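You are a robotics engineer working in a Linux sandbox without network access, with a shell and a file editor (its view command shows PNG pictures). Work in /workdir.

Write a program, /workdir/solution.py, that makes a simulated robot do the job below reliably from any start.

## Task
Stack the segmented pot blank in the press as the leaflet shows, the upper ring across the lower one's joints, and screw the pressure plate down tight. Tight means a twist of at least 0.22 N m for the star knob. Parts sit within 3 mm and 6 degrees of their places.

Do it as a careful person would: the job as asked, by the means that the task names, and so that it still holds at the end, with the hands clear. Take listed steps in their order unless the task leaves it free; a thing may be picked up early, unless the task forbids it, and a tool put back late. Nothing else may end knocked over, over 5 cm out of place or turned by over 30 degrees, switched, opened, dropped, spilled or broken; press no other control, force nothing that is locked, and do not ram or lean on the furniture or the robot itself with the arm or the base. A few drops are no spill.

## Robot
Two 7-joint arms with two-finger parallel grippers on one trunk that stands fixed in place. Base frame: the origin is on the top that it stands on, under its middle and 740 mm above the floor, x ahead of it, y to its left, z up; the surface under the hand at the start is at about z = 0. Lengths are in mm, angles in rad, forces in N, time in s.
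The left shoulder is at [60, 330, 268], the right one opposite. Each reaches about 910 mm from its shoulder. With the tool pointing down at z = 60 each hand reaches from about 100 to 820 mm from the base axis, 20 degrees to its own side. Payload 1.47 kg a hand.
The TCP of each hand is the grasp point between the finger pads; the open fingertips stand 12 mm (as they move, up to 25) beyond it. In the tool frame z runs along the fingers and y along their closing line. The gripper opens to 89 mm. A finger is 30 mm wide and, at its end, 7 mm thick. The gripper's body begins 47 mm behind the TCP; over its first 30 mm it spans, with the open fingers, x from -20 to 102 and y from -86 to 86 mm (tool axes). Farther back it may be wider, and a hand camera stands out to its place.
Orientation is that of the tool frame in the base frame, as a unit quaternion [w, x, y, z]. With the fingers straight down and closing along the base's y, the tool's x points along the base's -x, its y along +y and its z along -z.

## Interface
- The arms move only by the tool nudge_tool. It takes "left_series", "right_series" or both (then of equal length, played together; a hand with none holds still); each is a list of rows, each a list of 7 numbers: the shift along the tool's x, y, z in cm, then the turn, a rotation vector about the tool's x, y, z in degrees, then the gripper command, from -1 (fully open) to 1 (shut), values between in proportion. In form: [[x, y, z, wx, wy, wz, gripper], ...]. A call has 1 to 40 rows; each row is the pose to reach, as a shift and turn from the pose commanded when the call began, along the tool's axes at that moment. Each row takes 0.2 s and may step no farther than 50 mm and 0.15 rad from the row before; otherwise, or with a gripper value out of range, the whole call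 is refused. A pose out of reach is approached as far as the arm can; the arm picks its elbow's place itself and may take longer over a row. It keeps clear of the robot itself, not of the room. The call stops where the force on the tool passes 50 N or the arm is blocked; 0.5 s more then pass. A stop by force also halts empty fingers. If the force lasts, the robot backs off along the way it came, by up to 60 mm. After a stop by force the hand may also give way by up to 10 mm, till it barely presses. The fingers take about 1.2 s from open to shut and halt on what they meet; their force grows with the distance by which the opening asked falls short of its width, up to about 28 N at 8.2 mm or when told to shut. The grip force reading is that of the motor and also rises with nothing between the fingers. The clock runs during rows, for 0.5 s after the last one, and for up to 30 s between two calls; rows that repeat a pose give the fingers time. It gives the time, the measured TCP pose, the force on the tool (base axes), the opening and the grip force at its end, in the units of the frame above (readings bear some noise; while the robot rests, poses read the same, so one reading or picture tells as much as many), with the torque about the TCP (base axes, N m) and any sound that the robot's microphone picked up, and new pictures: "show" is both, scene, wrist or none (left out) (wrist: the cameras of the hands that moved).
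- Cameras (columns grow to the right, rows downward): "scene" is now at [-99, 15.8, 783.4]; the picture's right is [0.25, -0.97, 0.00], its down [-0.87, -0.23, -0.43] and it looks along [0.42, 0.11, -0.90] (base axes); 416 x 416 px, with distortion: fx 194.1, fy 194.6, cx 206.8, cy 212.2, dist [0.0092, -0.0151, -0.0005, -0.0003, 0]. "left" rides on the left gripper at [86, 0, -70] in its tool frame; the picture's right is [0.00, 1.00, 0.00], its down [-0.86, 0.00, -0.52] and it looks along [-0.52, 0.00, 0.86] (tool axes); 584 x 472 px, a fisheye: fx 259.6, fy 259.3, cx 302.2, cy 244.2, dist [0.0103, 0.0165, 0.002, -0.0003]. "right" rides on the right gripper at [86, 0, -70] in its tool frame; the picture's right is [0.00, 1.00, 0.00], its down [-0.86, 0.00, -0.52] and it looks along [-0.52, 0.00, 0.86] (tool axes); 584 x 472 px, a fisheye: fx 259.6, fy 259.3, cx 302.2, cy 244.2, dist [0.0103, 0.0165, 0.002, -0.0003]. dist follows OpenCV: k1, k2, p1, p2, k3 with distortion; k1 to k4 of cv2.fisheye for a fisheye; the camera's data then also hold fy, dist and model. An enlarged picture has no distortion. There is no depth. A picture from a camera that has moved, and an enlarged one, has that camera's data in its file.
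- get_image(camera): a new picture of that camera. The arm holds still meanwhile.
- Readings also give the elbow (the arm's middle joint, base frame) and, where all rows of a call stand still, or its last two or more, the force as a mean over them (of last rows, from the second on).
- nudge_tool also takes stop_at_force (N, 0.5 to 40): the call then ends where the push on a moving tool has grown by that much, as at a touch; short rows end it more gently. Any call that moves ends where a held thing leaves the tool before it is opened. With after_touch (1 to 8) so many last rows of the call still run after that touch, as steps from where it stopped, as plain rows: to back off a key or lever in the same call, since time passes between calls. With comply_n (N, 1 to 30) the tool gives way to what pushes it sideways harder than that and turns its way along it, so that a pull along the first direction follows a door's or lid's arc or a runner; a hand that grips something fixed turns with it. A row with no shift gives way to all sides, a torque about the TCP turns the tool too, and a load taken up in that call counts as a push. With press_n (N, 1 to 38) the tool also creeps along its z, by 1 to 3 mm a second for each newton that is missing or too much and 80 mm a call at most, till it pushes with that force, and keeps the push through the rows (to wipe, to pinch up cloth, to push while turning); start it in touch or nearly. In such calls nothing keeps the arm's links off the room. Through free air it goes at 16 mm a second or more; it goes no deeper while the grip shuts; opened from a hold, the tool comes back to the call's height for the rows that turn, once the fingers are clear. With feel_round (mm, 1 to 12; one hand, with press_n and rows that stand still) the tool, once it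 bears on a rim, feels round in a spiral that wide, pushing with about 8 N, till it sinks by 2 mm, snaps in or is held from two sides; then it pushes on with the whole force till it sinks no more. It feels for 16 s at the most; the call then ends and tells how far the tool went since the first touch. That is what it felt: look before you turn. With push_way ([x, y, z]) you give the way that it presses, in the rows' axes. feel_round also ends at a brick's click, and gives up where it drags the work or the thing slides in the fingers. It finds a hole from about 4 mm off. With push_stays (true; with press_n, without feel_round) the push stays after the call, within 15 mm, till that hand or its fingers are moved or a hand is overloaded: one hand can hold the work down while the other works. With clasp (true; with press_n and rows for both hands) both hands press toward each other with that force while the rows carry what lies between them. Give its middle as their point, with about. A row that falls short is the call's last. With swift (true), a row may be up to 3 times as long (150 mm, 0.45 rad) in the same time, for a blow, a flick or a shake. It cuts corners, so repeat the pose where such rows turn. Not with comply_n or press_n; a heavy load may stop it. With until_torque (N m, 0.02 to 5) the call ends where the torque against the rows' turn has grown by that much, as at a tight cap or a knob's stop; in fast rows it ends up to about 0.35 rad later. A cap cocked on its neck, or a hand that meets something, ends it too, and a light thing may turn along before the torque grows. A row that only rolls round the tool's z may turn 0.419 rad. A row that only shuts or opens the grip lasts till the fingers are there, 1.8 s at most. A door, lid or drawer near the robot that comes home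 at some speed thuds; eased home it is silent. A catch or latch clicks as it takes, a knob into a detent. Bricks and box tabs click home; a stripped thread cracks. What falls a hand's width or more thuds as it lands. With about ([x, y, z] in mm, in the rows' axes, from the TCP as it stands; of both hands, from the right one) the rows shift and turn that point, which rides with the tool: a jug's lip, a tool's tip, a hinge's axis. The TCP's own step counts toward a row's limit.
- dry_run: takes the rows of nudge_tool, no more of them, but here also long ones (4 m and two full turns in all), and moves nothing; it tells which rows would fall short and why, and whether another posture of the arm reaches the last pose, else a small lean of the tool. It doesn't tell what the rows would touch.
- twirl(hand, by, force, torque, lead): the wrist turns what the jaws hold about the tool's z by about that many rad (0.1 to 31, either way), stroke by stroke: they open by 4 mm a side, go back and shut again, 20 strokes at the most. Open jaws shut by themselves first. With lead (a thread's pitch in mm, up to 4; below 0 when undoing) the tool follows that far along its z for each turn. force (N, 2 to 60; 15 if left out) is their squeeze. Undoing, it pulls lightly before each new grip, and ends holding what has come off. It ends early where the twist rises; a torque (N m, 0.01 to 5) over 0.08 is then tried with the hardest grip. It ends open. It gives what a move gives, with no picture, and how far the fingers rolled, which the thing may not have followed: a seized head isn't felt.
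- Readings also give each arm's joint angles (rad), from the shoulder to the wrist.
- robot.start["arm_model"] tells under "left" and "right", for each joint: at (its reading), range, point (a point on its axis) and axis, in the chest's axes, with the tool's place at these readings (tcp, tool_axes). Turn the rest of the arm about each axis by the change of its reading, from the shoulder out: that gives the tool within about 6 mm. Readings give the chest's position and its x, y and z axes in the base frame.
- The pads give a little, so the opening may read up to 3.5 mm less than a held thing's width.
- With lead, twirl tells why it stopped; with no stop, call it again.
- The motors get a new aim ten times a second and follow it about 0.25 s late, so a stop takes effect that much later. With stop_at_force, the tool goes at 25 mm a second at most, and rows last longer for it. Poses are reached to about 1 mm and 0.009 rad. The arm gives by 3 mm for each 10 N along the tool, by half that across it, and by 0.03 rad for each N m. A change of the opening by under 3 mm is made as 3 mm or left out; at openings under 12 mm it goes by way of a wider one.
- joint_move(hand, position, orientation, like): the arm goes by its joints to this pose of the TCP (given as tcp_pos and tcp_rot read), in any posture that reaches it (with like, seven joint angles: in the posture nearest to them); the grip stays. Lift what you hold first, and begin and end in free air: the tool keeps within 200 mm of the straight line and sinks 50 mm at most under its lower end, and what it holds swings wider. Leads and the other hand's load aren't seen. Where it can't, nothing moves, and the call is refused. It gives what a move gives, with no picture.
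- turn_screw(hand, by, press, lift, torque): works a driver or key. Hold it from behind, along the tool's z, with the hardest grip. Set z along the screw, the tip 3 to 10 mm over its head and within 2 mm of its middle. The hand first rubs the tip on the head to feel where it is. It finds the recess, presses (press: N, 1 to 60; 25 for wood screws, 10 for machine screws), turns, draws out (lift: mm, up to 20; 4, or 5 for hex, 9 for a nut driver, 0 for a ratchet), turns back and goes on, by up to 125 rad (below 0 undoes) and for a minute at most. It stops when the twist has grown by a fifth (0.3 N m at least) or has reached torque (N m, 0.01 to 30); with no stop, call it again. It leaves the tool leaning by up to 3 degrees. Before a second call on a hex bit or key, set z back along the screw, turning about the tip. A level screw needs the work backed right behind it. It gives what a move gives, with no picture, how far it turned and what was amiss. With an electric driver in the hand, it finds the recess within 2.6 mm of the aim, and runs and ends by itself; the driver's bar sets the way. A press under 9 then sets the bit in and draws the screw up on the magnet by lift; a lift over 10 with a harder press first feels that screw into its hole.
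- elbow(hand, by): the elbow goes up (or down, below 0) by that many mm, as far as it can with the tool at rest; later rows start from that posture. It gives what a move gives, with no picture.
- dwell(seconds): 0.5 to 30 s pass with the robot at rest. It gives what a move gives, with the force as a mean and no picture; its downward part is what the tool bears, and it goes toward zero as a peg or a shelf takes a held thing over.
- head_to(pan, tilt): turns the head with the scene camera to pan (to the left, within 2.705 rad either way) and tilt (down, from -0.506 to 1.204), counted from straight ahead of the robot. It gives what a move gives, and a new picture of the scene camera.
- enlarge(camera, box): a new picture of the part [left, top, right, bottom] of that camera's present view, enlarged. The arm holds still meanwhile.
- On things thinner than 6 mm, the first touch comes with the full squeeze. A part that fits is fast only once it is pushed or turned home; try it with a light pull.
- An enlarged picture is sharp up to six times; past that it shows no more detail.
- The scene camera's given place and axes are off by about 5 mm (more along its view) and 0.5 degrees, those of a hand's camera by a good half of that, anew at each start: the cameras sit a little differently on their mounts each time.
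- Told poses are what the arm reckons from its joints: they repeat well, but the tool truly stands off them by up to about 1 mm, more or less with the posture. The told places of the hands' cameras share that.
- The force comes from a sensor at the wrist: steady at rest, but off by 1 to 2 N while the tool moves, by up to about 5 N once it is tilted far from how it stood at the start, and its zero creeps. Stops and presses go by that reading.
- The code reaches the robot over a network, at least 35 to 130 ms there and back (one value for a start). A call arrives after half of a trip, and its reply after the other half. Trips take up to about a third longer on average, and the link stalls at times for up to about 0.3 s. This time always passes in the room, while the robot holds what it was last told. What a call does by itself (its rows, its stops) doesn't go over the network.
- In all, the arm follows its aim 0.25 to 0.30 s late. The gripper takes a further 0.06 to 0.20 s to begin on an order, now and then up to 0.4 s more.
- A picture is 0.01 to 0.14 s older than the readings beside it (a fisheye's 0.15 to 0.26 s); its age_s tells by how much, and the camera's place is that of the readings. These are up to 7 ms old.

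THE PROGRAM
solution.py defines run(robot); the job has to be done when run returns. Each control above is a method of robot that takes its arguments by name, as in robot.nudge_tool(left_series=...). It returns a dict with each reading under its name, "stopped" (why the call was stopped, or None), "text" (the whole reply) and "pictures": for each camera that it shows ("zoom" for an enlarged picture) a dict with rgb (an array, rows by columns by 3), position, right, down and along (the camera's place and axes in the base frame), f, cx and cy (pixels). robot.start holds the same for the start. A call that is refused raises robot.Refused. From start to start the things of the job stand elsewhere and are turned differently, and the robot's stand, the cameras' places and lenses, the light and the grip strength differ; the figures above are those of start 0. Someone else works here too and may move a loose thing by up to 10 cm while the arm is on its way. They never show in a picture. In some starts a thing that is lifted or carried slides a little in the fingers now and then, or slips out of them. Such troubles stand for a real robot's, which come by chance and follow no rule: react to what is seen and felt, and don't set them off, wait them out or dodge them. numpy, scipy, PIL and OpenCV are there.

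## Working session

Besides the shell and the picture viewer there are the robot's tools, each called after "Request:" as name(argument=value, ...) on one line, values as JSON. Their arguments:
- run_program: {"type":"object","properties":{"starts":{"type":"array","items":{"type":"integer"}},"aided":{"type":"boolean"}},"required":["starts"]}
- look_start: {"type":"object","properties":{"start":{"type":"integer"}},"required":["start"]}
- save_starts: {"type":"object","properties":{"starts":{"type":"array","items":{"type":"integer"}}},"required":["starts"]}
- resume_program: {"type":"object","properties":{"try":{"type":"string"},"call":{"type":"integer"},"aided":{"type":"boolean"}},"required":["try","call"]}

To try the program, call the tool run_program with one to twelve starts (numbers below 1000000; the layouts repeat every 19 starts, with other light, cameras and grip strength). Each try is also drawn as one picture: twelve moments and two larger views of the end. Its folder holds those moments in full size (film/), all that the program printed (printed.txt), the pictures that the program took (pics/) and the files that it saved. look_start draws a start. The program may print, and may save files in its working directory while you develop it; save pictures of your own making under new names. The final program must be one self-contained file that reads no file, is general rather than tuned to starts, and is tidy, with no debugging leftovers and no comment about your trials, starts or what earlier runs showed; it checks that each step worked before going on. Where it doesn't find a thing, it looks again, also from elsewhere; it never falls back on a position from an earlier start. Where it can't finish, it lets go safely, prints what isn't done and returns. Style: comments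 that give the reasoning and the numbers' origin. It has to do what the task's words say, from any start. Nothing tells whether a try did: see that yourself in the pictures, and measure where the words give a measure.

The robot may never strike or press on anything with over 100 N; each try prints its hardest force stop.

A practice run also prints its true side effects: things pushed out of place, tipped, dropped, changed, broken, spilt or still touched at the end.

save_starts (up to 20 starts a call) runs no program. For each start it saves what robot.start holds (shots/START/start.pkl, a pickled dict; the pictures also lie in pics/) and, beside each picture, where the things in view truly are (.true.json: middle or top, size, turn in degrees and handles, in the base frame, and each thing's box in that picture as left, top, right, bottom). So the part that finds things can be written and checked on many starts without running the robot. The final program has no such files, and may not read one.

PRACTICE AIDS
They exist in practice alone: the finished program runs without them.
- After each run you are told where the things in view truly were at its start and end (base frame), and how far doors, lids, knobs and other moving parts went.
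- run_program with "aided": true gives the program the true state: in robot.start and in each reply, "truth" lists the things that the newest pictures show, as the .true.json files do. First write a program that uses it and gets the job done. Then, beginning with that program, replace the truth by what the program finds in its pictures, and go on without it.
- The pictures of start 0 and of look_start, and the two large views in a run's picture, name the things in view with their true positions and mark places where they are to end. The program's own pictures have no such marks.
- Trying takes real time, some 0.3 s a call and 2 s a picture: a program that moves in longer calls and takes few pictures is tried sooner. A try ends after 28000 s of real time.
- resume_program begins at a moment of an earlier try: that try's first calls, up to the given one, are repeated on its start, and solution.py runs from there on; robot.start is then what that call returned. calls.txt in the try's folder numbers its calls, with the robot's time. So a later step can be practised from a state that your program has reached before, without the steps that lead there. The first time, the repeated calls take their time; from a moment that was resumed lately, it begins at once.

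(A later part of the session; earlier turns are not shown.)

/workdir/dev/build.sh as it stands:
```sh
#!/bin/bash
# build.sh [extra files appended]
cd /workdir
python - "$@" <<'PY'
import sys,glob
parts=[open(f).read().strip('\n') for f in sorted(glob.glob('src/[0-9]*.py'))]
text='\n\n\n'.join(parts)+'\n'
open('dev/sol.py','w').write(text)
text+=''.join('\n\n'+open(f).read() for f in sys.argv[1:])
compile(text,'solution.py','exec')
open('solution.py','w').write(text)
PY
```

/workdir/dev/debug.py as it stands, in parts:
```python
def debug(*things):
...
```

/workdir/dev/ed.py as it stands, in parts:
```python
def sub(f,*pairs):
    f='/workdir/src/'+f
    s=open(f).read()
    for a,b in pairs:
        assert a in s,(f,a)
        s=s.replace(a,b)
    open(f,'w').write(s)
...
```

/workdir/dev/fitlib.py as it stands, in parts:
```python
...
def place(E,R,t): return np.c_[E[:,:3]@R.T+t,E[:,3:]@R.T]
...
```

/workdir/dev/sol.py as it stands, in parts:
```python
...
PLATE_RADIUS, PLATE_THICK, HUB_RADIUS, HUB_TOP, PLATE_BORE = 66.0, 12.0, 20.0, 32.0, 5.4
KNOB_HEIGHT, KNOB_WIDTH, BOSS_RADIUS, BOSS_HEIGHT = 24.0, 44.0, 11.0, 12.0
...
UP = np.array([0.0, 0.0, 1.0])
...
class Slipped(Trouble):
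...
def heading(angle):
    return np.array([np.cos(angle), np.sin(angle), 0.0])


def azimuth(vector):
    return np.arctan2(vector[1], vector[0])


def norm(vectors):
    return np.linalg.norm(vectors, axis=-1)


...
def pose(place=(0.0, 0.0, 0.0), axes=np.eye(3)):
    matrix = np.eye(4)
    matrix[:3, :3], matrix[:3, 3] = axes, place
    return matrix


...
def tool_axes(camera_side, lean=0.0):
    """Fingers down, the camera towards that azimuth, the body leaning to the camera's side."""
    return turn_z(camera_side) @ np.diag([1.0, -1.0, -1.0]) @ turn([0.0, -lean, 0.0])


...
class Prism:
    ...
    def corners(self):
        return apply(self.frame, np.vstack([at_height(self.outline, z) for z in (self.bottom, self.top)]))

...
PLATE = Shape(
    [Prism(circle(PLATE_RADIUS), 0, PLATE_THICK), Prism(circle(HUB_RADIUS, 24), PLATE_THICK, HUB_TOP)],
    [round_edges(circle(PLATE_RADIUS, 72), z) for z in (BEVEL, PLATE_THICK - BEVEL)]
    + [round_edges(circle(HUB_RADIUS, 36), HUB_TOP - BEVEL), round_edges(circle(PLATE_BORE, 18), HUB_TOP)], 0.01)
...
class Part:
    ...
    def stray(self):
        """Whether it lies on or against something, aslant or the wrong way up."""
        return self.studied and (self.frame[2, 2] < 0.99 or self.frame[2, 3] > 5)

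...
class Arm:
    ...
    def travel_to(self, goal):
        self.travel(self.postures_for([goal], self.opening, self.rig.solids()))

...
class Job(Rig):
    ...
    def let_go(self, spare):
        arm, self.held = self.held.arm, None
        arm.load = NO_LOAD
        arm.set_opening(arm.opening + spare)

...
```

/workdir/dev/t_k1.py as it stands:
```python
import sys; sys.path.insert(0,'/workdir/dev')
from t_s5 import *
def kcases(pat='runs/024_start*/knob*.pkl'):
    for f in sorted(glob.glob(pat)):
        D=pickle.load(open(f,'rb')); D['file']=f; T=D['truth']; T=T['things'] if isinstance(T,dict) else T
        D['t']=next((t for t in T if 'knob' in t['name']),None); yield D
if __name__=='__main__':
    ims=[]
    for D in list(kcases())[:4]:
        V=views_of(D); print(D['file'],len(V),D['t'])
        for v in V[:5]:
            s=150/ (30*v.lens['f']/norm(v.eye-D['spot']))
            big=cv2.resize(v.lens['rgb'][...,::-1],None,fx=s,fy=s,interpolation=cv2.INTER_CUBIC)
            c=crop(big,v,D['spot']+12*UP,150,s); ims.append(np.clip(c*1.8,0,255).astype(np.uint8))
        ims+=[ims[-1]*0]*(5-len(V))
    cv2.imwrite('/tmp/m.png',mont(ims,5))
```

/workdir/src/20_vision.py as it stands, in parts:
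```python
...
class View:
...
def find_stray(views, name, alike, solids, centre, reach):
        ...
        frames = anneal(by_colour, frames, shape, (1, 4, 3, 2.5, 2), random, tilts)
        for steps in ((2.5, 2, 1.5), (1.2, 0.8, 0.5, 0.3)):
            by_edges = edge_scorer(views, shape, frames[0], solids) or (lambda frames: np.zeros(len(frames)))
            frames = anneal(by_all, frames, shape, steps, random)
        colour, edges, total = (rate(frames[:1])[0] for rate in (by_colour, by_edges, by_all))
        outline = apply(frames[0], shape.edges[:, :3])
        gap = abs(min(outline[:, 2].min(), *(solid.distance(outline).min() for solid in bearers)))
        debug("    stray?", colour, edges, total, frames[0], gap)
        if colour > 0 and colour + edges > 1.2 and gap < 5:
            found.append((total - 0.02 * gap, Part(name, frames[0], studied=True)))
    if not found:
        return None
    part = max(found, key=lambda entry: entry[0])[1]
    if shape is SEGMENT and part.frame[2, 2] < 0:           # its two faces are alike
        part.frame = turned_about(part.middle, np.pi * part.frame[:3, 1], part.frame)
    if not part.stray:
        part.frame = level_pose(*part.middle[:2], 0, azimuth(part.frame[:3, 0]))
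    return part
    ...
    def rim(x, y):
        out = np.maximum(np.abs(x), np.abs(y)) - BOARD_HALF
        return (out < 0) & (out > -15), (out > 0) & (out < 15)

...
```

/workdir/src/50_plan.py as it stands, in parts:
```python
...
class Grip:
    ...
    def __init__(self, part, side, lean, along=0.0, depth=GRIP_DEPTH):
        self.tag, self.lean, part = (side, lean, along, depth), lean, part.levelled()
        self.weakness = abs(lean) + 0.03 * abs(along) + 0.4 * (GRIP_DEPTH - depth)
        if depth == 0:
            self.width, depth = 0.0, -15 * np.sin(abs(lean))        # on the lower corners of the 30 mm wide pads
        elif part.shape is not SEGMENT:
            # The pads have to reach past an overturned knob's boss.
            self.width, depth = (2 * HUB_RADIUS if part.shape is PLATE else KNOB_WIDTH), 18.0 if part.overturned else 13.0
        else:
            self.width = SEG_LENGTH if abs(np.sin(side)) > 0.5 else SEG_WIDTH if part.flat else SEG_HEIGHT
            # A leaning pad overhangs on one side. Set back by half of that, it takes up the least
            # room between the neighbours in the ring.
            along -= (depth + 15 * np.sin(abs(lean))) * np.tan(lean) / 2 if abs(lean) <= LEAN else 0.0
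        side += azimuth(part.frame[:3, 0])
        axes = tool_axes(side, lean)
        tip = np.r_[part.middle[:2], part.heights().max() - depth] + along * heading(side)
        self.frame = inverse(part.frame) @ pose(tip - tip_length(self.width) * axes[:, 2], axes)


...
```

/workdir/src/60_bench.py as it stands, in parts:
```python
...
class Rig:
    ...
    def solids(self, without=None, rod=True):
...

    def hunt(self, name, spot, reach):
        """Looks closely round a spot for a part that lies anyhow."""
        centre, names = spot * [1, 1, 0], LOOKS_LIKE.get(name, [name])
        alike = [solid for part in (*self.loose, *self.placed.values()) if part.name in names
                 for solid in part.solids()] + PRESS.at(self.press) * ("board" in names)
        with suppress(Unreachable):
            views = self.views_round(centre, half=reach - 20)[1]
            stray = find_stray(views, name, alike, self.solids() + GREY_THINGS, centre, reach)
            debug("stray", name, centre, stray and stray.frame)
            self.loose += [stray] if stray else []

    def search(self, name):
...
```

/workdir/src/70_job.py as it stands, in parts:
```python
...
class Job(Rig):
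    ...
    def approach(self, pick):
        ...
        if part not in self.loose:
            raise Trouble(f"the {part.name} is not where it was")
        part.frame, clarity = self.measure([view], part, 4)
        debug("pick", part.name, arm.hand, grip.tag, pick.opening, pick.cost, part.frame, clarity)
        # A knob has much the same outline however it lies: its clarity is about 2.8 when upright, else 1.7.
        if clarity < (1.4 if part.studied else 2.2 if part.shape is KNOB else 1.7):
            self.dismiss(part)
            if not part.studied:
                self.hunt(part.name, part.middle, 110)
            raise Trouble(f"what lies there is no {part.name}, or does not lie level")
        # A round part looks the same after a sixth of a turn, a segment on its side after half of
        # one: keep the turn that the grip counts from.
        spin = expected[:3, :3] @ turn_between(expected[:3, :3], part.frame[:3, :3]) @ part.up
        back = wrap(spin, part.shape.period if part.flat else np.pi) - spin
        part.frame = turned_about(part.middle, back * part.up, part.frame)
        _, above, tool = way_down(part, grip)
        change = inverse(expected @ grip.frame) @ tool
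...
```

View /workdir/runs/027_start4/film.png

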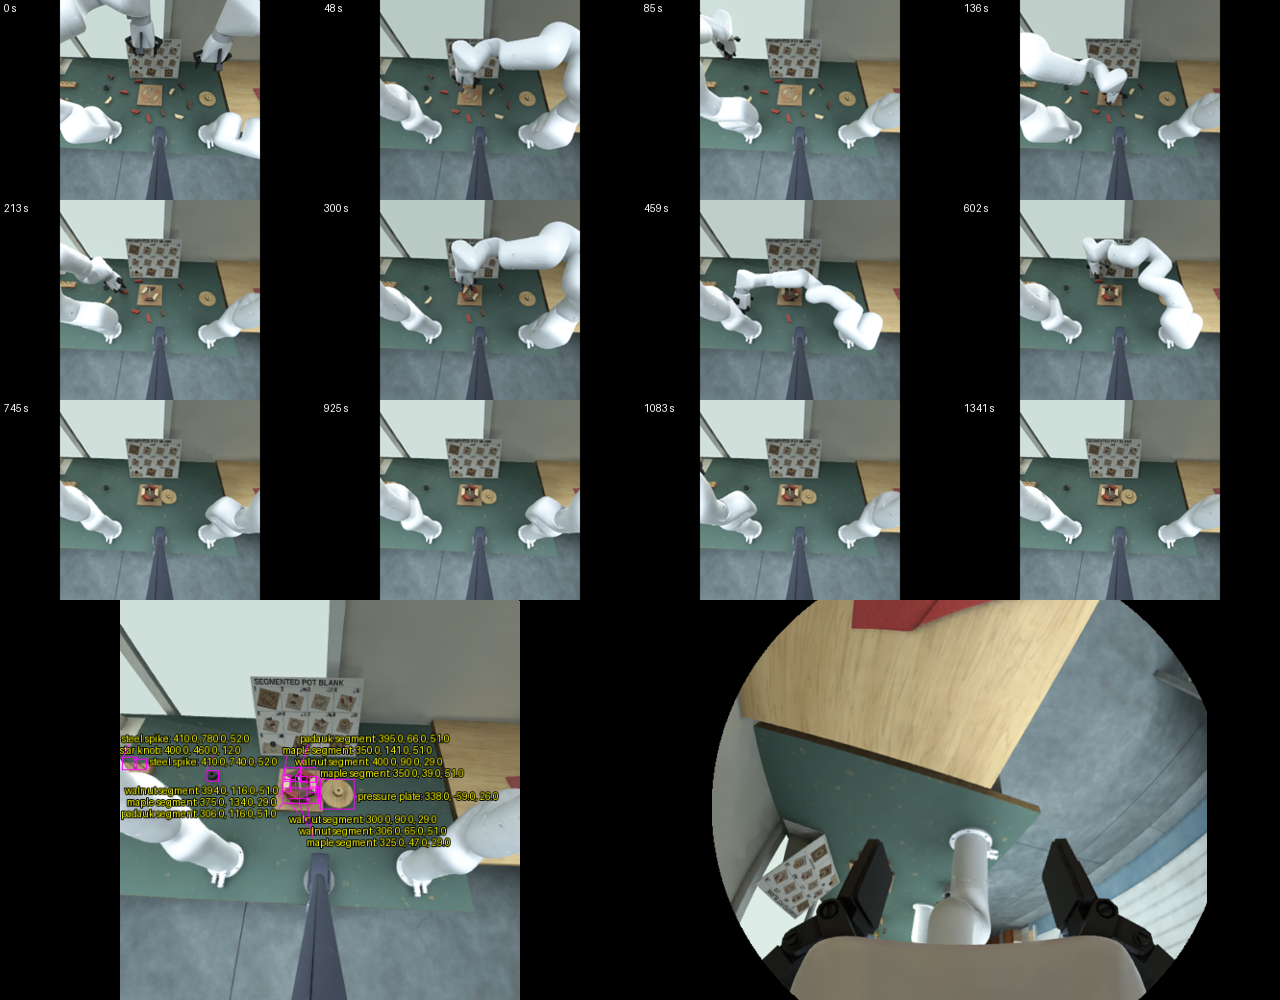

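```bash
cd /workdir && cat dev/t_k4.py; for s in 2 4 18; do echo "=== $s"; grep -A40 'DROP' runs/027_start$s/debug.txt | grep 'stray' | cut -c1-220 | head -15; done; grep -A200 DROP runs/027_start14/debug.txt | tail -40 | cut -c1-250
```

```text
import sys; sys.path.insert(0,'/workdir/dev')
from t_k1 import *
import time
def knob(z0=12,bore=True):
    return Shape([Prism(circle(23,6),z0,22),Prism(circle(11,12),0,z0),Prism(circle(21,6),22,24)],
      [round_edges(STAR,22),round_edges(STAR,z0),round_edges(six_lobes(5.8,0.3,24),24)]+[round_edges(circle(r,24),0) for r in (5.5,11)],np.pi/3)
def zooms(run,t,hand,half=26):
    M=mounts(run); V=[]
    for tt,f in pictures(run):
        if 'zoom' in f and t-half<tt<=t+1:
            p=picture(f); axes=Rotation.from_matrix(np.c_[p['right'],p['down'],p['along']]).as_matrix()
            V.append(View(p,M[hand][1],hand_solids(pose(p['position'],axes)@inverse(CAMERA_IN_TOOL),88.8)))
    return V[-3:]
FAR=[Prism(circle(5,6),0,5,pose((-900,0,0)))]
def show(V,shape,f):
    out=[]
    for v in V:
        s=150/(35*v.lens['f']/norm(v.eye-f[:3,3]))
        big=cv2.resize(np.clip(v.lens['rgb'][...,::-1]*1.5,0,255).astype(np.uint8),None,fx=s,fy=s,interpolation=cv2.INTER_CUBIC)
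        out.append(crop(draw(v,shape,f,scale=s,img=big),v,apply(f,shape.middle),150,s))
    return out
if __name__=='__main__':
    sol.debug=lambda *a:LOG.append(a)
    C=[(zooms('runs/025_start5',t,'left'),np.array(c,float)) for t,c in ((147,(374,444,0)),(307,(360,429,0)),(486,(360,429,0)),(693,(390,520,0)))]
    C+=[(views_of(D)[2:],D['spot']) for D in list(kcases())[:5]]
    ims=[]
    for z0 in (12,):
      sol.KNOB=K=knob(z0)
      for V,c in C:
        LOG=[]; t0=time.time(); p=sol.find_stray(V,'knob',[],FAR,c)
        print(len(V),round(time.time()-t0,1),[('%.1f+%.1f %d'%(l[1],l[2],np.degrees(np.arccos(l[4][2,2])))) for l in LOG])
        if p:
            f=max(LOG,key=lambda l:l[3]-0.02*l[5])[4]; print('   ',apply(f,K.middle).round(1),np.degrees(np.arccos(f[2,2])).round(1)); ims+=(show(V,K,f)*3)[:3]
    cv2.imwrite('/tmp/m.png',mont(ims[:18],6))
=== 2
686     stray? 0.60 0.83 1.03 (343.6 -428.7 25.6 | 21.9 -3.6 36.4) 4.23
686     stray? 0.52 0.82 1.16 (340.8 -428.3 34.0 | 176.0 4.1 1.6) 10.51
686     stray? 0.61 0.80 1.00 (345.8 -428.7 26.0 | 22.2 -2.1 14.9) 3.99
686     stray? 0.52 0.88 1.21 (341.9 -428.3 33.9 | 175.7 1.3 -2.1) 8.88
686     stray? 0.59 0.82 1.10 (346.9 -435.3 45.5 | -141.3 70.1 17.8) 0.08
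686     stray? 0.57 0.84 1.12 (343.0 -435.5 42.7 | -129.1 -86.6 -15.6) 0.53
686     stray? 0.57 0.84 1.12 (343.7 -435.7 43.1 | -42.7 -160.0 -35.2) 0.39
686     stray? 0.66 0.81 0.94 (343.3 -433.8 41.2 | -26.1 59.4 -157.7) 4.50
686     stray? 0.61 0.81 1.01 (341.6 -430.4 26.4 | 27.1 4.2 -11.1) 3.31
686     stray? 0.54 0.87 1.14 (339.3 -435.3 41.7 | -152.2 -7.5 8.0) 0.72
686     stray? 0.61 0.82 1.02 (345.4 -429.1 25.6 | 21.0 -9.2 54.7) 3.70
686     stray? 0.56 0.84 1.13 (344.6 -436.3 41.4 | -52.8 161.9 39.2) 0.25
686     stray? 0.61 0.84 1.04 (344.7 -429.1 26.0 | 11.7 -26.8 145.0) 3.81
686     stray? 0.60 0.86 1.03 (337.1 -430.3 28.6 | 29.3 3.7 14.6) 3.18
686 stray plate [350.4 -309.8 0.0] (339.3 -435.3 41.7 | -152.2 -7.5 8.0)
=== 4
799     stray? 0.65 0.78 1.11 (344.3 -28.2 17.5 | 4.6 -24.0 143.8) 3.32
799     stray? 0.55 0.93 1.27 (337.5 -28.7 36.9 | -40.2 168.4 0.1) 8.90
799     stray? 0.64 0.80 1.12 (341.5 -27.3 17.6 | 13.0 15.9 -84.9) 4.13
799     stray? 0.56 0.93 1.29 (341.2 -33.8 35.1 | -152.3 56.4 -4.5) 3.40
799     stray? 0.62 0.90 1.30 (342.3 -33.5 36.2 | -131.3 94.6 18.1) 4.45
799     stray? 0.67 0.87 1.15 (340.4 -28.9 24.2 | 16.7 19.1 -91.6) 4.11
799     stray? 0.66 0.85 1.27 (343.7 -35.0 37.5 | -138.3 70.4 8.1) 2.17
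799     stray? 0.67 0.82 1.23 (342.6 -36.0 41.1 | -44.8 152.1 32.7) 1.08
799     stray? 0.63 0.83 1.23 (339.9 -33.6 38.2 | -143.2 -78.6 -27.3) 4.31
799     stray? 0.71 0.84 1.13 (343.3 -29.3 27.8 | 13.3 -36.0 146.3) 2.92
799     stray? 0.67 0.86 1.27 (339.9 -35.7 39.7 | 12.0 169.3 42.2) 1.46
799     stray? 0.70 0.86 1.22 (344.9 -36.1 46.8 | -87.3 114.6 10.7) 1.44
799     stray? 0.67 0.84 1.26 (343.3 -35.1 39.3 | -130.7 -94.3 -30.7) 1.80
799     stray? 0.67 0.87 1.15 (340.9 -28.6 24.2 | 10.4 -27.8 140.5) 4.42
799 stray plate [349.5 90.7 -0.0] (339.9 -35.7 39.7 | 12.0 169.3 42.2)
=== 18
719     stray? 0.76 1.75 2.15 (359.6 68.5 20.8 | 17.6 8.9 -40.5) 2.33
719     stray? 0.61 1.84 2.28 (359.6 64.2 32.6 | -116.6 118.1 22.5) 3.53
719     stray? 0.76 1.75 2.15 (359.4 68.6 21.0 | 19.3 -1.4 19.9) 2.43
719     stray? 0.61 1.83 2.26 (359.6 64.6 32.9 | -160.4 13.2 5.3) 3.16
719     stray? 0.76 1.75 2.15 (359.3 68.6 20.8 | 18.9 2.0 -1.6) 2.57
719     stray? 0.76 1.73 2.14 (359.6 68.7 20.8 | 4.7 26.0 -147.8) 2.40
719     stray? 0.76 1.73 2.13 (359.4 68.5 20.5 | 18.4 6.4 -31.0) 2.33
719     stray? 0.76 1.74 2.14 (359.2 68.6 21.0 | 10.8 -22.1 138.1) 2.57
719     stray? 0.76 1.73 2.12 (358.9 68.8 21.1 | 19.2 2.2 1.3) 2.63
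719     stray? 0.61 1.83 2.27 (359.5 64.4 32.7 | -126.3 107.0 19.6) 3.29
719     stray? 0.76 1.75 2.15 (359.2 68.4 20.6 | 18.5 7.1 -30.5) 2.10
719     stray? 0.76 1.73 2.13 (359.6 68.5 21.2 | 18.3 -8.2 58.2) 2.39
719     stray? 0.76 1.75 2.15 (359.1 68.5 20.7 | 15.3 13.7 -70.3) 2.35
719     stray? 0.76 1.74 2.14 (359.2 68.7 20.9 | 18.9 -5.9 47.6) 2.61
719 stray plate [349.9 190.4 0.0] (359.6 64.2 32.6 | -116.6 118.1 22.5)
1634 REFUSED it found no way there; nothing moved right <1.22 0.69 0.20 1.31 -0.17 1.19 1.33> <1.68 0.75 -0.40 1.43 0.33 1.02 0.75> [177.5 296.9 88.2] gaps 21.59 15.59 15.59
1634 REFUSED it found no way there; nothing moved right <1.22 0.69 0.20 1.31 -0.17 1.19 1.33> <1.45 0.72 -0.10 1.37 0.08 1.10 1.04> [182.3 290.9 102.2] gaps 21.59 17.11 17.56
1636 REFUSED it found no way there; nothing moved right <1.41 0.72 -0.31 1.41 -0.64 1.05 1.54> <1.68 0.75 -0.40 1.43 0.33 1.02 0.75> [177.5 296.9 88.2] gaps 101.73 15.59 15.59
1637 REFUSED it found no way there; nothing moved right <1.53 0.73 -0.33 1.42 -0.18 1.04 1.16> <1.68 0.75 -0.40 1.43 0.33 1.02 0.75> [177.5 296.9 88.2] gaps 53.83 15.59 15.59
1638 REFUSED it found no way there; nothing moved right <1.60 0.74 -0.36 1.42 0.07 1.03 0.96> <1.68 0.75 -0.40 1.43 0.33 1.02 0.75> [177.5 296.9 88.2] gaps 33.94 15.59 15.59
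1638 PRINT At the star knob: the right arm may not go there (it found no way there; nothing moved).
1648 parked right <-2.31 0.03 1.11 1.65 0.01 1.70 -0.01>
1651 REFUSED it found no way there; nothing moved left <-0.51 -0.29 0.22 2.30 1.32 0.47 -1.33> <1.26 -0.61 -0.63 2.95 2.63 -0.78 -2.63> [177.5 296.9 88.2] gaps 173.32 31.75 31.75
1653 REFUSED it found no way there; nothing moved left <0.34 -0.46 -0.18 2.65 1.92 -0.14 -1.91> <1.26 -0.61 -0.63 2.95 2.63 -0.78 -2.63> [177.5 296.9 88.2] gaps 132.25 31.75 31.75
1654 REFUSED it found no way there; nothing moved left <0.82 -0.54 -0.40 2.81 2.24 -0.47 -2.22> <1.26 -0.61 -0.63 2.95 2.63 -0.78 -2.63> [177.5 296.9 88.2] gaps 100.49 31.75 31.75
1655 REFUSED it found no way there; nothing moved left <1.06 -0.59 -0.52 2.89 2.42 -0.63 -2.40> <1.26 -0.61 -0.63 2.95 2.63 -0.78 -2.63> [177.5 296.9 88.2] gaps 68.23 31.75 31.75
1656 REFUSED it found no way there; nothing moved left <1.38 -0.66 -0.73 2.78 2.37 -0.56 -2.74> <1.26 -0.61 -0.63 2.95 2.63 -0.78 -2.63> [177.5 296.9 88.2] gaps 102.30 31.75 31.75
1670 pick knob left <1.84 0.00 0.00 8.00> 61.00 8.12 (177.3 297.5 23.3 | 63.5 -168.4 -0.7) 2.07
1670 PRINT At the star knob: the left arm may not go down to the knob.
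1685 parked left <-2.35 0.03 1.15 1.65 0.00 1.70 -0.00>
1690 REFUSED it found no way there; nothing moved right <-0.34 0.31 1.06 1.63 0.06 1.58 0.52> <1.09 0.75 0.41 1.43 -0.32 1.02 2.14> [177.4 297.3 88.2] gaps 197.74 19.31 19.31
1692 REFUSED it found no way there; nothing moved right <0.36 0.54 0.75 1.53 -0.13 1.31 1.34> <1.09 0.75 0.41 1.43 -0.32 1.02 2.14> [177.4 297.3 88.2] gaps 180.34 19.31 19.31
1693 REFUSED it found no way there; nothing moved right <0.74 0.64 0.56 1.48 -0.21 1.16 1.73> <1.09 0.75 0.41 1.43 -0.32 1.02 2.14> [177.4 297.3 88.2] gaps 145.79 19.31 19.31
1695 REFUSED it found no way there; nothing moved right <0.90 0.70 0.50 1.46 -0.28 1.09 1.94> <1.09 0.75 0.41 1.43 -0.32 1.02 2.14> [177.4 297.3 88.2] gaps 86.30 19.27 19.27
1696 REFUSED it found no way there; nothing moved right <0.98 0.64 0.50 1.29 -0.26 1.29 2.02> <1.09 0.75 0.41 1.43 -0.32 1.02 2.14> [177.4 297.3 88.2] gaps 56.86 19.27 19.27
1696 REFUSED it found no way there; nothing moved right <0.98 0.64 0.50 1.29 -0.26 1.29 2.02> <0.76 0.96 0.95 1.39 -0.80 1.19 2.37> [177.4 297.3 88.2] gaps 56.86 19.27 19.27
1698 REFUSED it found no way there; nothing moved right <0.90 0.79 0.68 1.34 -0.49 1.22 2.17> <0.76 0.96 0.95 1.39 -0.80 1.19 2.37> [177.4 297.3 88.2] gaps 34.43 19.27 19.27
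1699 REFUSED it found no way there; nothing moved right <0.91 0.74 0.69 1.26 -0.45 1.33 2.14> <0.76 0.96 0.95 1.39 -0.80 1.19 2.37> [177.4 297.3 88.2] gaps 38.03 19.27 19.27
1699 REFUSED it found no way there; nothing moved right <0.91 0.74 0.69 1.26 -0.45 1.33 2.14> <1.38 0.62 0.00 1.30 0.01 1.22 1.96> [177.4 297.3 188.2] gaps 38.03 20.49 20.99
1699 REFUSED it found no way there; nothing moved right <0.91 0.74 0.69 1.26 -0.45 1.33 2.14> <1.15 0.68 0.34 1.28 -0.22 1.28 2.05> [181.4 286.8 166.8] gaps 38.03 23.42 23.42
1699 REFUSED it found no way there; nothing moved right <0.91 0.74 0.69 1.26 -0.45 1.33 2.14> <1.38 0.62 0.00 1.30 0.01 1.22 1.96> [177.4 297.3 188.2] gaps 38.03 20.49 20.99
1699 REFUSED it found no way there; nothing moved right <0.91 0.74 0.69 1.26 -0.45 1.33 2.14> <1.15 0.68 0.34 1.28 -0.22 1.28 2.05> [181.4 286.8 166.8] gaps 38.03 23.42 23.42
1699 PRINT At the star knob: the right arm may not go there (it found no way there; nothing moved).
1703 REFUSED it found no way there; nothing moved right <0.97 0.56 0.01 1.60 0.16 0.97 1.15> <1.38 0.71 0.00 1.44 0.01 0.99 0.91> [177.4 297.3 88.2] gaps 188.15 19.21 19.21
1704 REFUSED it found no way there; nothing moved right <1.17 0.63 0.02 1.52 0.07 0.98 1.05> <1.38 0.71 0.00 1.44 0.01 0.99 0.91> [177.4 297.3 88.2] gaps 133.02 19.21 19.21
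1705 REFUSED it found no way there; nothing moved right <1.17 0.57 0.02 1.47 0.06 1.09 1.06> <1.38 0.71 0.00 1.44 0.01 0.99 0.91> [177.4 297.3 88.2] gaps 124.14 19.21 19.21
1705 REFUSED it found no way there; nothing moved right <1.17 0.57 0.02 1.47 0.06 1.09 1.06> <1.09 0.75 0.41 1.43 -0.32 1.02 1.09> [177.4 297.3 88.2] gaps 124.14 19.21 19.21
1706 REFUSED it found no way there; nothing moved right <0.98 0.67 0.30 1.42 -0.22 1.05 1.01> <1.09 0.75 0.41 1.43 -0.32 1.02 1.09> [177.4 297.3 88.2] gaps 113.55 19.21 19.21
1706 REFUSED it found no way there; nothing moved right <0.98 0.67 0.30 1.42 -0.22 1.05 1.01> <0.83 0.89 0.81 1.40 -0.67 1.13 1.27> [177.4 297.3 88.2] gaps 113.55 19.22 19.22
1707 REFUSED it found no way there; nothing moved right <0.90 0.78 0.56 1.42 -0.45 1.08 1.15> <0.83 0.89 0.81 1.40 -0.67 1.13 1.27> [177.4 297.3 88.2] gaps 64.61 19.22 19.22
1708 REFUSED it found no way there; nothing moved right <0.91 0.72 0.58 1.36 -0.41 1.18 1.12> <0.83 0.89 0.81 1.40 -0.67 1.13 1.27> [177.4 297.3 88.2] gaps 55.05 19.22 19.22
1708 PRINT At the star knob: the right arm may not go there (it found no way there; nothing moved).
1708 PRINT Giving up: the star knob has had its 16 tries.
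1716 parked right <-2.42 0.03 1.21 1.66 0.01 1.70 -0.01>
1716 PRINT Not done: star knob, screwing the knob tight.
```

```bash
cd /workdir && cat dev/replay.py; ls runs/027_start18/pics | tail -50 | head -20
```

```text
"""Matches debug lines of a run with its pictures."""
import sys,re; sys.path.insert(0,'/workdir/dev')
from t_detect import *
def frame_of(s):
    v=[float(x) for x in s.replace('|',' ').split()]; return pose(v[:3],turn(np.radians(v[3:])))
def pictures(run):
    calls=[l.split() for l in open(run+'/calls.txt')]
    times=[float(c[1]) for c in calls if c[3] in('get_image','enlarge')]
    files=sorted((f for f in glob.glob(run+'/pics/*.png') if not os.path.basename(f).startswith('000_')),key=lambda f:int(os.path.basename(f).split('_')[0]))
    assert len(times)==len(files),(len(times),len(files))
    return list(zip(times,files))
def mounts(run):
    return {m[1]:(frame_of(m[2]),frame_of(m[3])) for m in re.finditer(r'calibrated (\w+) \d \((.*?)\) [\d.]+ \((.*?)\)',open(run+'/debug.txt').read())}
def events(run,key):
    P=pictures(run); last=None
    for l in open(run+'/debug.txt'):
        if ' pick ' in l: last=l
        if key in l:
            t=int(l.split()[0]); tt,f=min(P,key=lambda p:abs(p[0]-t-0.5))
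            yield l.strip(),f,last
def draw(view,shape,frame,col=(0,255,0),solids=(),scale=3,img=None):
    if img is None: img=cv2.resize(view.lens['rgb'][...,::-1],None,fx=scale,fy=scale,interpolation=cv2.INTER_CUBIC)
    pts=apply(frame,shape.edges[:,:3]); pts=pts[view.shows(pts,[*shape.at(frame),*solids])]
    for p in (view.pixels(pts)+0.5)*scale-0.5: cv2.circle(img,tuple(np.round(p).astype(int).tolist()),1,col,-1)
    return img
def crop(img,view,pt,r,scale=3):
    c=(view.pixels(pt)*scale).astype(int); img=cv2.copyMakeBorder(img,r,r,r,r,cv2.BORDER_CONSTANT); return img[c[1]:c[1]+2*r,c[0]:c[0]+2*r]
475_right.json
475_right.png
478_right.json
478_right.png
484_left.json
484_left.png
489_left.json
489_left.png
493_right.json
493_right.png
496_right.json
496_right.png
500_left.json
500_left.png
505_left.json
505_left.png
511_right.json
511_right.png
514_zoom.json
514_zoom.png
```

```bash
cd /workdir && cat dev/t_plan2.py | head -60; ls runs/027_start14/state_* | tail -5; grep -A400 'DROP.*knob' runs/027_start14/debug.txt | grep -v 'stray?\|REFUSED\|parked' | cut -c1-200
```

```text
from t_plan import *
for n,xy in ((3,(464,286)),(6,(466,-77)),(6,(366,-130)),(7,(471,232)),(17,(352,-26))):
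    r=R0(n); p=min(r.loose,key=lambda p:norm(p.middle[:2]-xy)); S=r.solids(p)
    print(n,xy,'gap to board',r.solids()[1].distance(p.solids()[0].corners()*[1,1,0]+UP).min().round(1), 'yaw',np.degrees(azimuth(p.frame[:3,0])).round())
    for depth in (8,5,3.5):
        print('  ',depth,[round(float(pad_gap(p.frame@grip_frame(p,0,0,al,depth),30,S)),1) for al in (-28,-20,-12,-6,0,6,12,20,28)])
for n,xy in ((4,(121,417)),(14,(32,239)),(10,(143,398)),(0,(115,431))):
    r=R0(n); p=min(r.loose,key=lambda p:norm(p.middle[:2]-xy))
    print(n,xy,p.name)
    for lean in (-60,-45,-30,-16,0,16,30,45,60):
        P=[(Pick(r,a,p,grip_frame(p,sd,np.radians(lean),al),(sd,lean)),sd,al) for a in r.arms.values() for sd in grip_sides(p) for al in ((0,-15,15) if p.shape is SEGMENT else (0,))]
        print('  ',lean,sorted([(round(float(q.cost),1),q.arm.hand[0],round(np.degrees(sd)),al) for q,sd,al in P if q.postures])[:4])
runs/027_start14/state_1176.pkl
runs/027_start14/state_1213.pkl
runs/027_start14/state_1229.pkl
runs/027_start14/state_1266.pkl
runs/027_start14/state_1291.pkl
1287 DROP 136.54 star knob
1289 PRINT At the star knob: the knob slipped out of the fingers.
1291 FILL star knob
1301 pick knob right <5.24 0.28 0.00 8.00> 61.00 0.21 (184.7 296.0 -0.0 | 0.0 -0.0 38.2) 1.62
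1314 PRINT At the star knob: what lies there is no knob, or does not lie level.
1433 stray knob [299.8 40.8 0.0] None
1456 stray knob [335.8 172.6 0.0] (177.4 297.1 23.3 | 60.6 -169.4 -0.7)
1487 PRINT At the star knob: the right arm may not go there (it found no way there; nothing moved).
1505 pick knob left <2.86 0.00 0.00 8.00> 61.00 7.95 (177.2 297.6 23.3 | 60.4 -169.5 -0.7) 2.05
1505 PRINT At the star knob: the left arm may not go down to the knob.
1530 PRINT At the star knob: the right arm may not go there (it found no way there; nothing moved).
1544 pick knob left <2.85 0.00 0.00 8.00> 61.00 8.03 (177.1 297.6 23.3 | 63.0 -168.6 -0.7) 2.07
1544 PRINT At the star knob: the left arm may not go down to the knob.
1568 PRINT At the star knob: the right arm may not go there (it found no way there; nothing moved).
1596 pick knob left <1.84 0.00 0.00 8.00> 61.00 8.24 (177.4 297.1 23.3 | 62.9 -168.6 -0.7) 2.02
1596 PRINT At the star knob: the left arm may not go down to the knob.
1626 PRINT At the star knob: the right arm may not go there (it found no way there; nothing moved).
1638 PRINT At the star knob: the right arm may not go there (it found no way there; nothing moved).
1670 pick knob left <1.84 0.00 0.00 8.00> 61.00 8.12 (177.3 297.5 23.3 | 63.5 -168.4 -0.7) 2.07
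1670 PRINT At the star knob: the left arm may not go down to the knob.
1699 PRINT At the star knob: the right arm may not go there (it found no way there; nothing moved).
1708 PRINT At the star knob: the right arm may not go there (it found no way there; nothing moved).
1708 PRINT Giving up: the star knob has had its 16 tries.
1716 PRINT Not done: star knob, screwing the knob tight.
```

```bash
cd /workdir && cp -r src dev/src_027 && cat dev/ed.py && python - <<'E'
import sys; sys.path.insert(0,'dev')
from ed import *
sub('20_vision.py',
("""        if colour > 0 and colour + edges > 1.2 and gap < 5:
""","""        hub_down = shape is PLATE and frames[0][2, 2] < 0       # has much the same edges, but a disc falls flat
        if colour > 0 and colour + edges > 1.2 and gap < 5 and not hub_down:
"""))
sub('60_bench.py',
("""    def hunt(self, name, spot, reach):
        \"\"\"Looks closely round a spot for a part that lies anyhow.\"\"\"
""","""    def hunt(self, name, spot, reach=110):
        \"\"\"Looks closely round a spot for a part that lies anyhow, and again round one at the pictures' rim.\"\"\"
"""),
("""            self.loose += [stray] if stray else []
""","""            if stray and reach > 110 and norm(stray.solids()[0].corners() - centre).max() > reach - 20:
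                self.hunt(name, stray.middle)
            elif stray:
                self.loose.append(stray)
"""))
sub('70_job.py',("self.hunt(part.name, part.middle, 110)","self.hunt(part.name, part.middle)"))
sub('50_plan.py',
("""            # The pads have to reach past an overturned knob's boss.
            self.width, depth = (2 * HUB_RADIUS if part.shape is PLATE else KNOB_WIDTH), 18.0 if part.overturned else 13.0
""","""            # The pads have to reach past an overturned knob's boss, yet keep their corners off the bench.
            self.width = 2 * HUB_RADIUS if part.shape is PLATE else KNOB_WIDTH
            depth = 18 - 6 * abs(lean) if part.overturned else 13.0
"""))
E
cat dev/drops.py dev/drops4.py dev/drops5.py | head -120
```

```text
def sub(f,*pairs):
    f='/workdir/src/'+f
    s=open(f).read()
    for a,b in pairs:
        assert a in s,(f,a)
        s=s.replace(a,b)
    open(f,'w').write(s)
def between(f,a,b,new):
    f='/workdir/src/'+f
    s=open(f).read(); i=s.index(a); j=len(s) if b is None else s.index(b,i)
    open(f,'w').write(s[:i]+new+s[j:])
def run(robot):
    import pickle
    job=Job(robot); job.survey()
    rng=np.random.default_rng(int(abs(robot.start['left_tcp_pos'][0]*1000+robot.start['right_tcp_pos'][1]*77)))
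    k=int(rng.choice([0,2,3,5,6,6,8,9]))
    full=Job.to_do
    Job.to_do=lambda self:[p for p in PLACES[:k] if p not in self.placed]
    job.work()
    for n,name in enumerate(rng.permutation(WOODS)):
      try:
        pick=job.direct_pick(job.lying(name),[p for p in UPPER_RING if p.name==name][0])
        if pick is None: continue
        job.take(pick); arm=pick.arm
        for _ in range(20):
            spot=job.press[:3,3]+rng.uniform(25,125)*heading(rng.uniform(0,7))+175*UP
            try: arm.travel_to(pose(spot,tool_axes(rng.uniform(0,7),rng.uniform(-.25,.25)))); break
            except Unreachable: pass
        arm.shift(-20*UP)
        job.let_go(60)
        views=[]; truth={}
        centre=job.press[:3,3]; corners=PRESS.solids[0].moved(job.press@np.diag([1.7,1.7,1,1])).corners()
        for side in azimuth(centre-arm.kinematics.shoulder)+np.array([-2.,0,2]):
            try:
                arm.travel_to(camera_at(centre+125*heading(side)+275*UP,side,0.0)); v=arm.look(corners)
                views.append((v.lens,arm.tcp.copy(),arm.opening))
            except Unreachable: pass
        r=robot.get_image(camera=arm.hand)
        pickle.dump(dict(name=str(name),views=views,mount=arm.mount,press=arm.press,leaflet=job.leaflet,wall=job.wall,span=job.span,truth=r['truth'],spot=spot,
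            loose=[(p.name,p.frame,p.doubt) for p in job.loose],placed={q.title:p.frame for q,p in job.placed.items()},
            start={k_:robot.start[k_] for k_ in robot.start if k_!='pictures'},lens={h:dict(robot.start['pictures'][h],rgb=np.zeros((472,584,0))) for h in HANDS},
            arms={h:(a.press,a.mount) for h,a in job.arms.items()}),open('drop%d.pkl'%n,'wb'))
      except Trouble as e:
        _print('trouble',e)
        if job.held: job.let_go(60)
    _print('k',k)
def _dump(job,arm,views,name,file,**more):
    import pickle
    robot=job.robot
    r=robot.get_image(camera=arm.hand)
    pickle.dump(dict(name=str(name),views=[(v.lens,v.told@inverse(CAMERA_IN_TOOL),arm.opening) for v in views],mount=arm.mount,press=arm.press,leaflet=job.leaflet,wall=job.wall,span=job.span,truth=r['truth'],
        loose=[(p.name,p.frame,p.doubt) for p in job.loose],placed={q.title:p.frame for q,p in job.placed.items()},
        start={k_:robot.start[k_] for k_ in robot.start if k_!='pictures'},lens={h:dict(robot.start['pictures'][h],rgb=np.zeros((472,584,0))) for h in HANDS},
        arms={h:(a.press,a.mount) for h,a in job.arms.items()},**more),open(file,'wb'))
    return r['truth']
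def _true(T,name):
    T=T['things'] if isinstance(T,dict) else T
    return next((t for t in T if name in t['name']),None)
def run(robot):
    job=Job(robot); job.survey()
    rng=np.random.default_rng(int(abs(robot.start['left_tcp_pos'][0]*1000+robot.start['right_tcp_pos'][1]*77)))
    n=0
    for _ in range(6):
      try:
        pick=job.direct_pick(job.lying('knob'),KNOB_PLACE) or job.awkward_pick(job.lying('knob'))
        job.take(pick); arm=pick.arm
        down=job.free_spot(pick,None); spot=down.part.middle
        arm.travel_to(pose(spot+rng.uniform(90,170)*UP,tool_axes(rng.uniform(0,7),rng.uniform(-.15,.15)))); job.let_go(40)
        arm.travel_to(camera_at(np.r_[spot[:2],330],np.pi,-.3)); wide=arm.look()
        t=_true(robot.get_image(camera=arm.hand)['truth'],'knob'); _print(t, spot.round())
        if t is None: break
        c=np.array(t['centre'])*[1,1,0]
        arm.travel_to(pose(c+75*UP,tool_axes(azimuth(arm.kinematics.shoulder-c)))); near=arm.look()
        views=job.close_views(arm,c,half=80)
        _dump(job,arm,[wide,near]+views,'knob','knob%d.pkl'%n,spot=c); n+=1
        if t['tilt']>5: break
        job.take_in(near)
      except Trouble as e:
        _print('trouble',e)
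        if job.held: job.let_go(60)
def _true(T,name):
    T=T['things'] if isinstance(T,dict) else T
    return next((t for t in T if name in t['name']),None)
def run(robot):
    job=Job(robot); job.survey()
    rng=np.random.default_rng(int(abs(robot.start['left_tcp_pos'][0]*1000+robot.start['right_tcp_pos'][1]*77)))
    trouble=None; drops=0
    job.to_do=lambda:[KNOB_PLACE]
    def fill(place):
        nonlocal drops
        parts=job.lying('knob')
        if not parts: return Job.fill(job,place)
        pick=job.direct_pick(parts,KNOB_PLACE) or job.awkward_pick(parts)
        if not pick: return Job.fill(job,place)
        job.take(pick); arm=pick.arm
        drops+=1
        if drops>4:
            job.put_aside(None); raise KeyError
        down=job.free_spot(pick,None); spot=down.part.middle
        arm.travel_to(pose(spot+rng.uniform(90,170)*UP,tool_axes(rng.uniform(0,7),rng.uniform(-.15,.15)))); job.let_go(40)
        debug('DROP',spot); job.fell_at,job.sought=arm.tcp[:3,3],set()
        raise Slipped(pick)
    job.fill=fill
    globals()['TRIES']=36
    try: job.work()
    except KeyError: print('done')
    except Trouble as e: print('gave up',e)
    job.withdraw()
```

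```bash
cd /workdir && cat > dev/drops6.py <<'E'
DROPS={'n':0}
_seat_plate=Job.seat_plate
TRIES=30
def _dropping(self,place):
    rng=DROPS.setdefault('rng',np.random.default_rng(int(abs(self.press[0,3]*1000+self.press[1,3]*777))))
    if DROPS['n']>=3: return _seat_plate(self,place)
    DROPS['n']+=1; pick=self.held; arm=pick.arm
    r=rng.uniform(135,165); a=azimuth(arm.tcp[:3,3]-self.press[:3,3])+rng.uniform(-.6,.6)
    for _ in range(20):
        spot=self.press[:3,3]+r*heading(a)+170*UP
        try: arm.travel_to(pose(spot,tool_axes(rng.uniform(0,7),rng.uniform(-.1,.1)))); break
        except Unreachable: a+=.3
    debug('DROP',r,place.title)
    self.let_go(30)
    self.fell_at,self.sought=arm.tcp[:3,3],set()
    raise Slipped(pick)
Job.seat_plate=_dropping
E
dev/build.sh dev/debug.py dev/drops6.py
```

```text
(no output)
```

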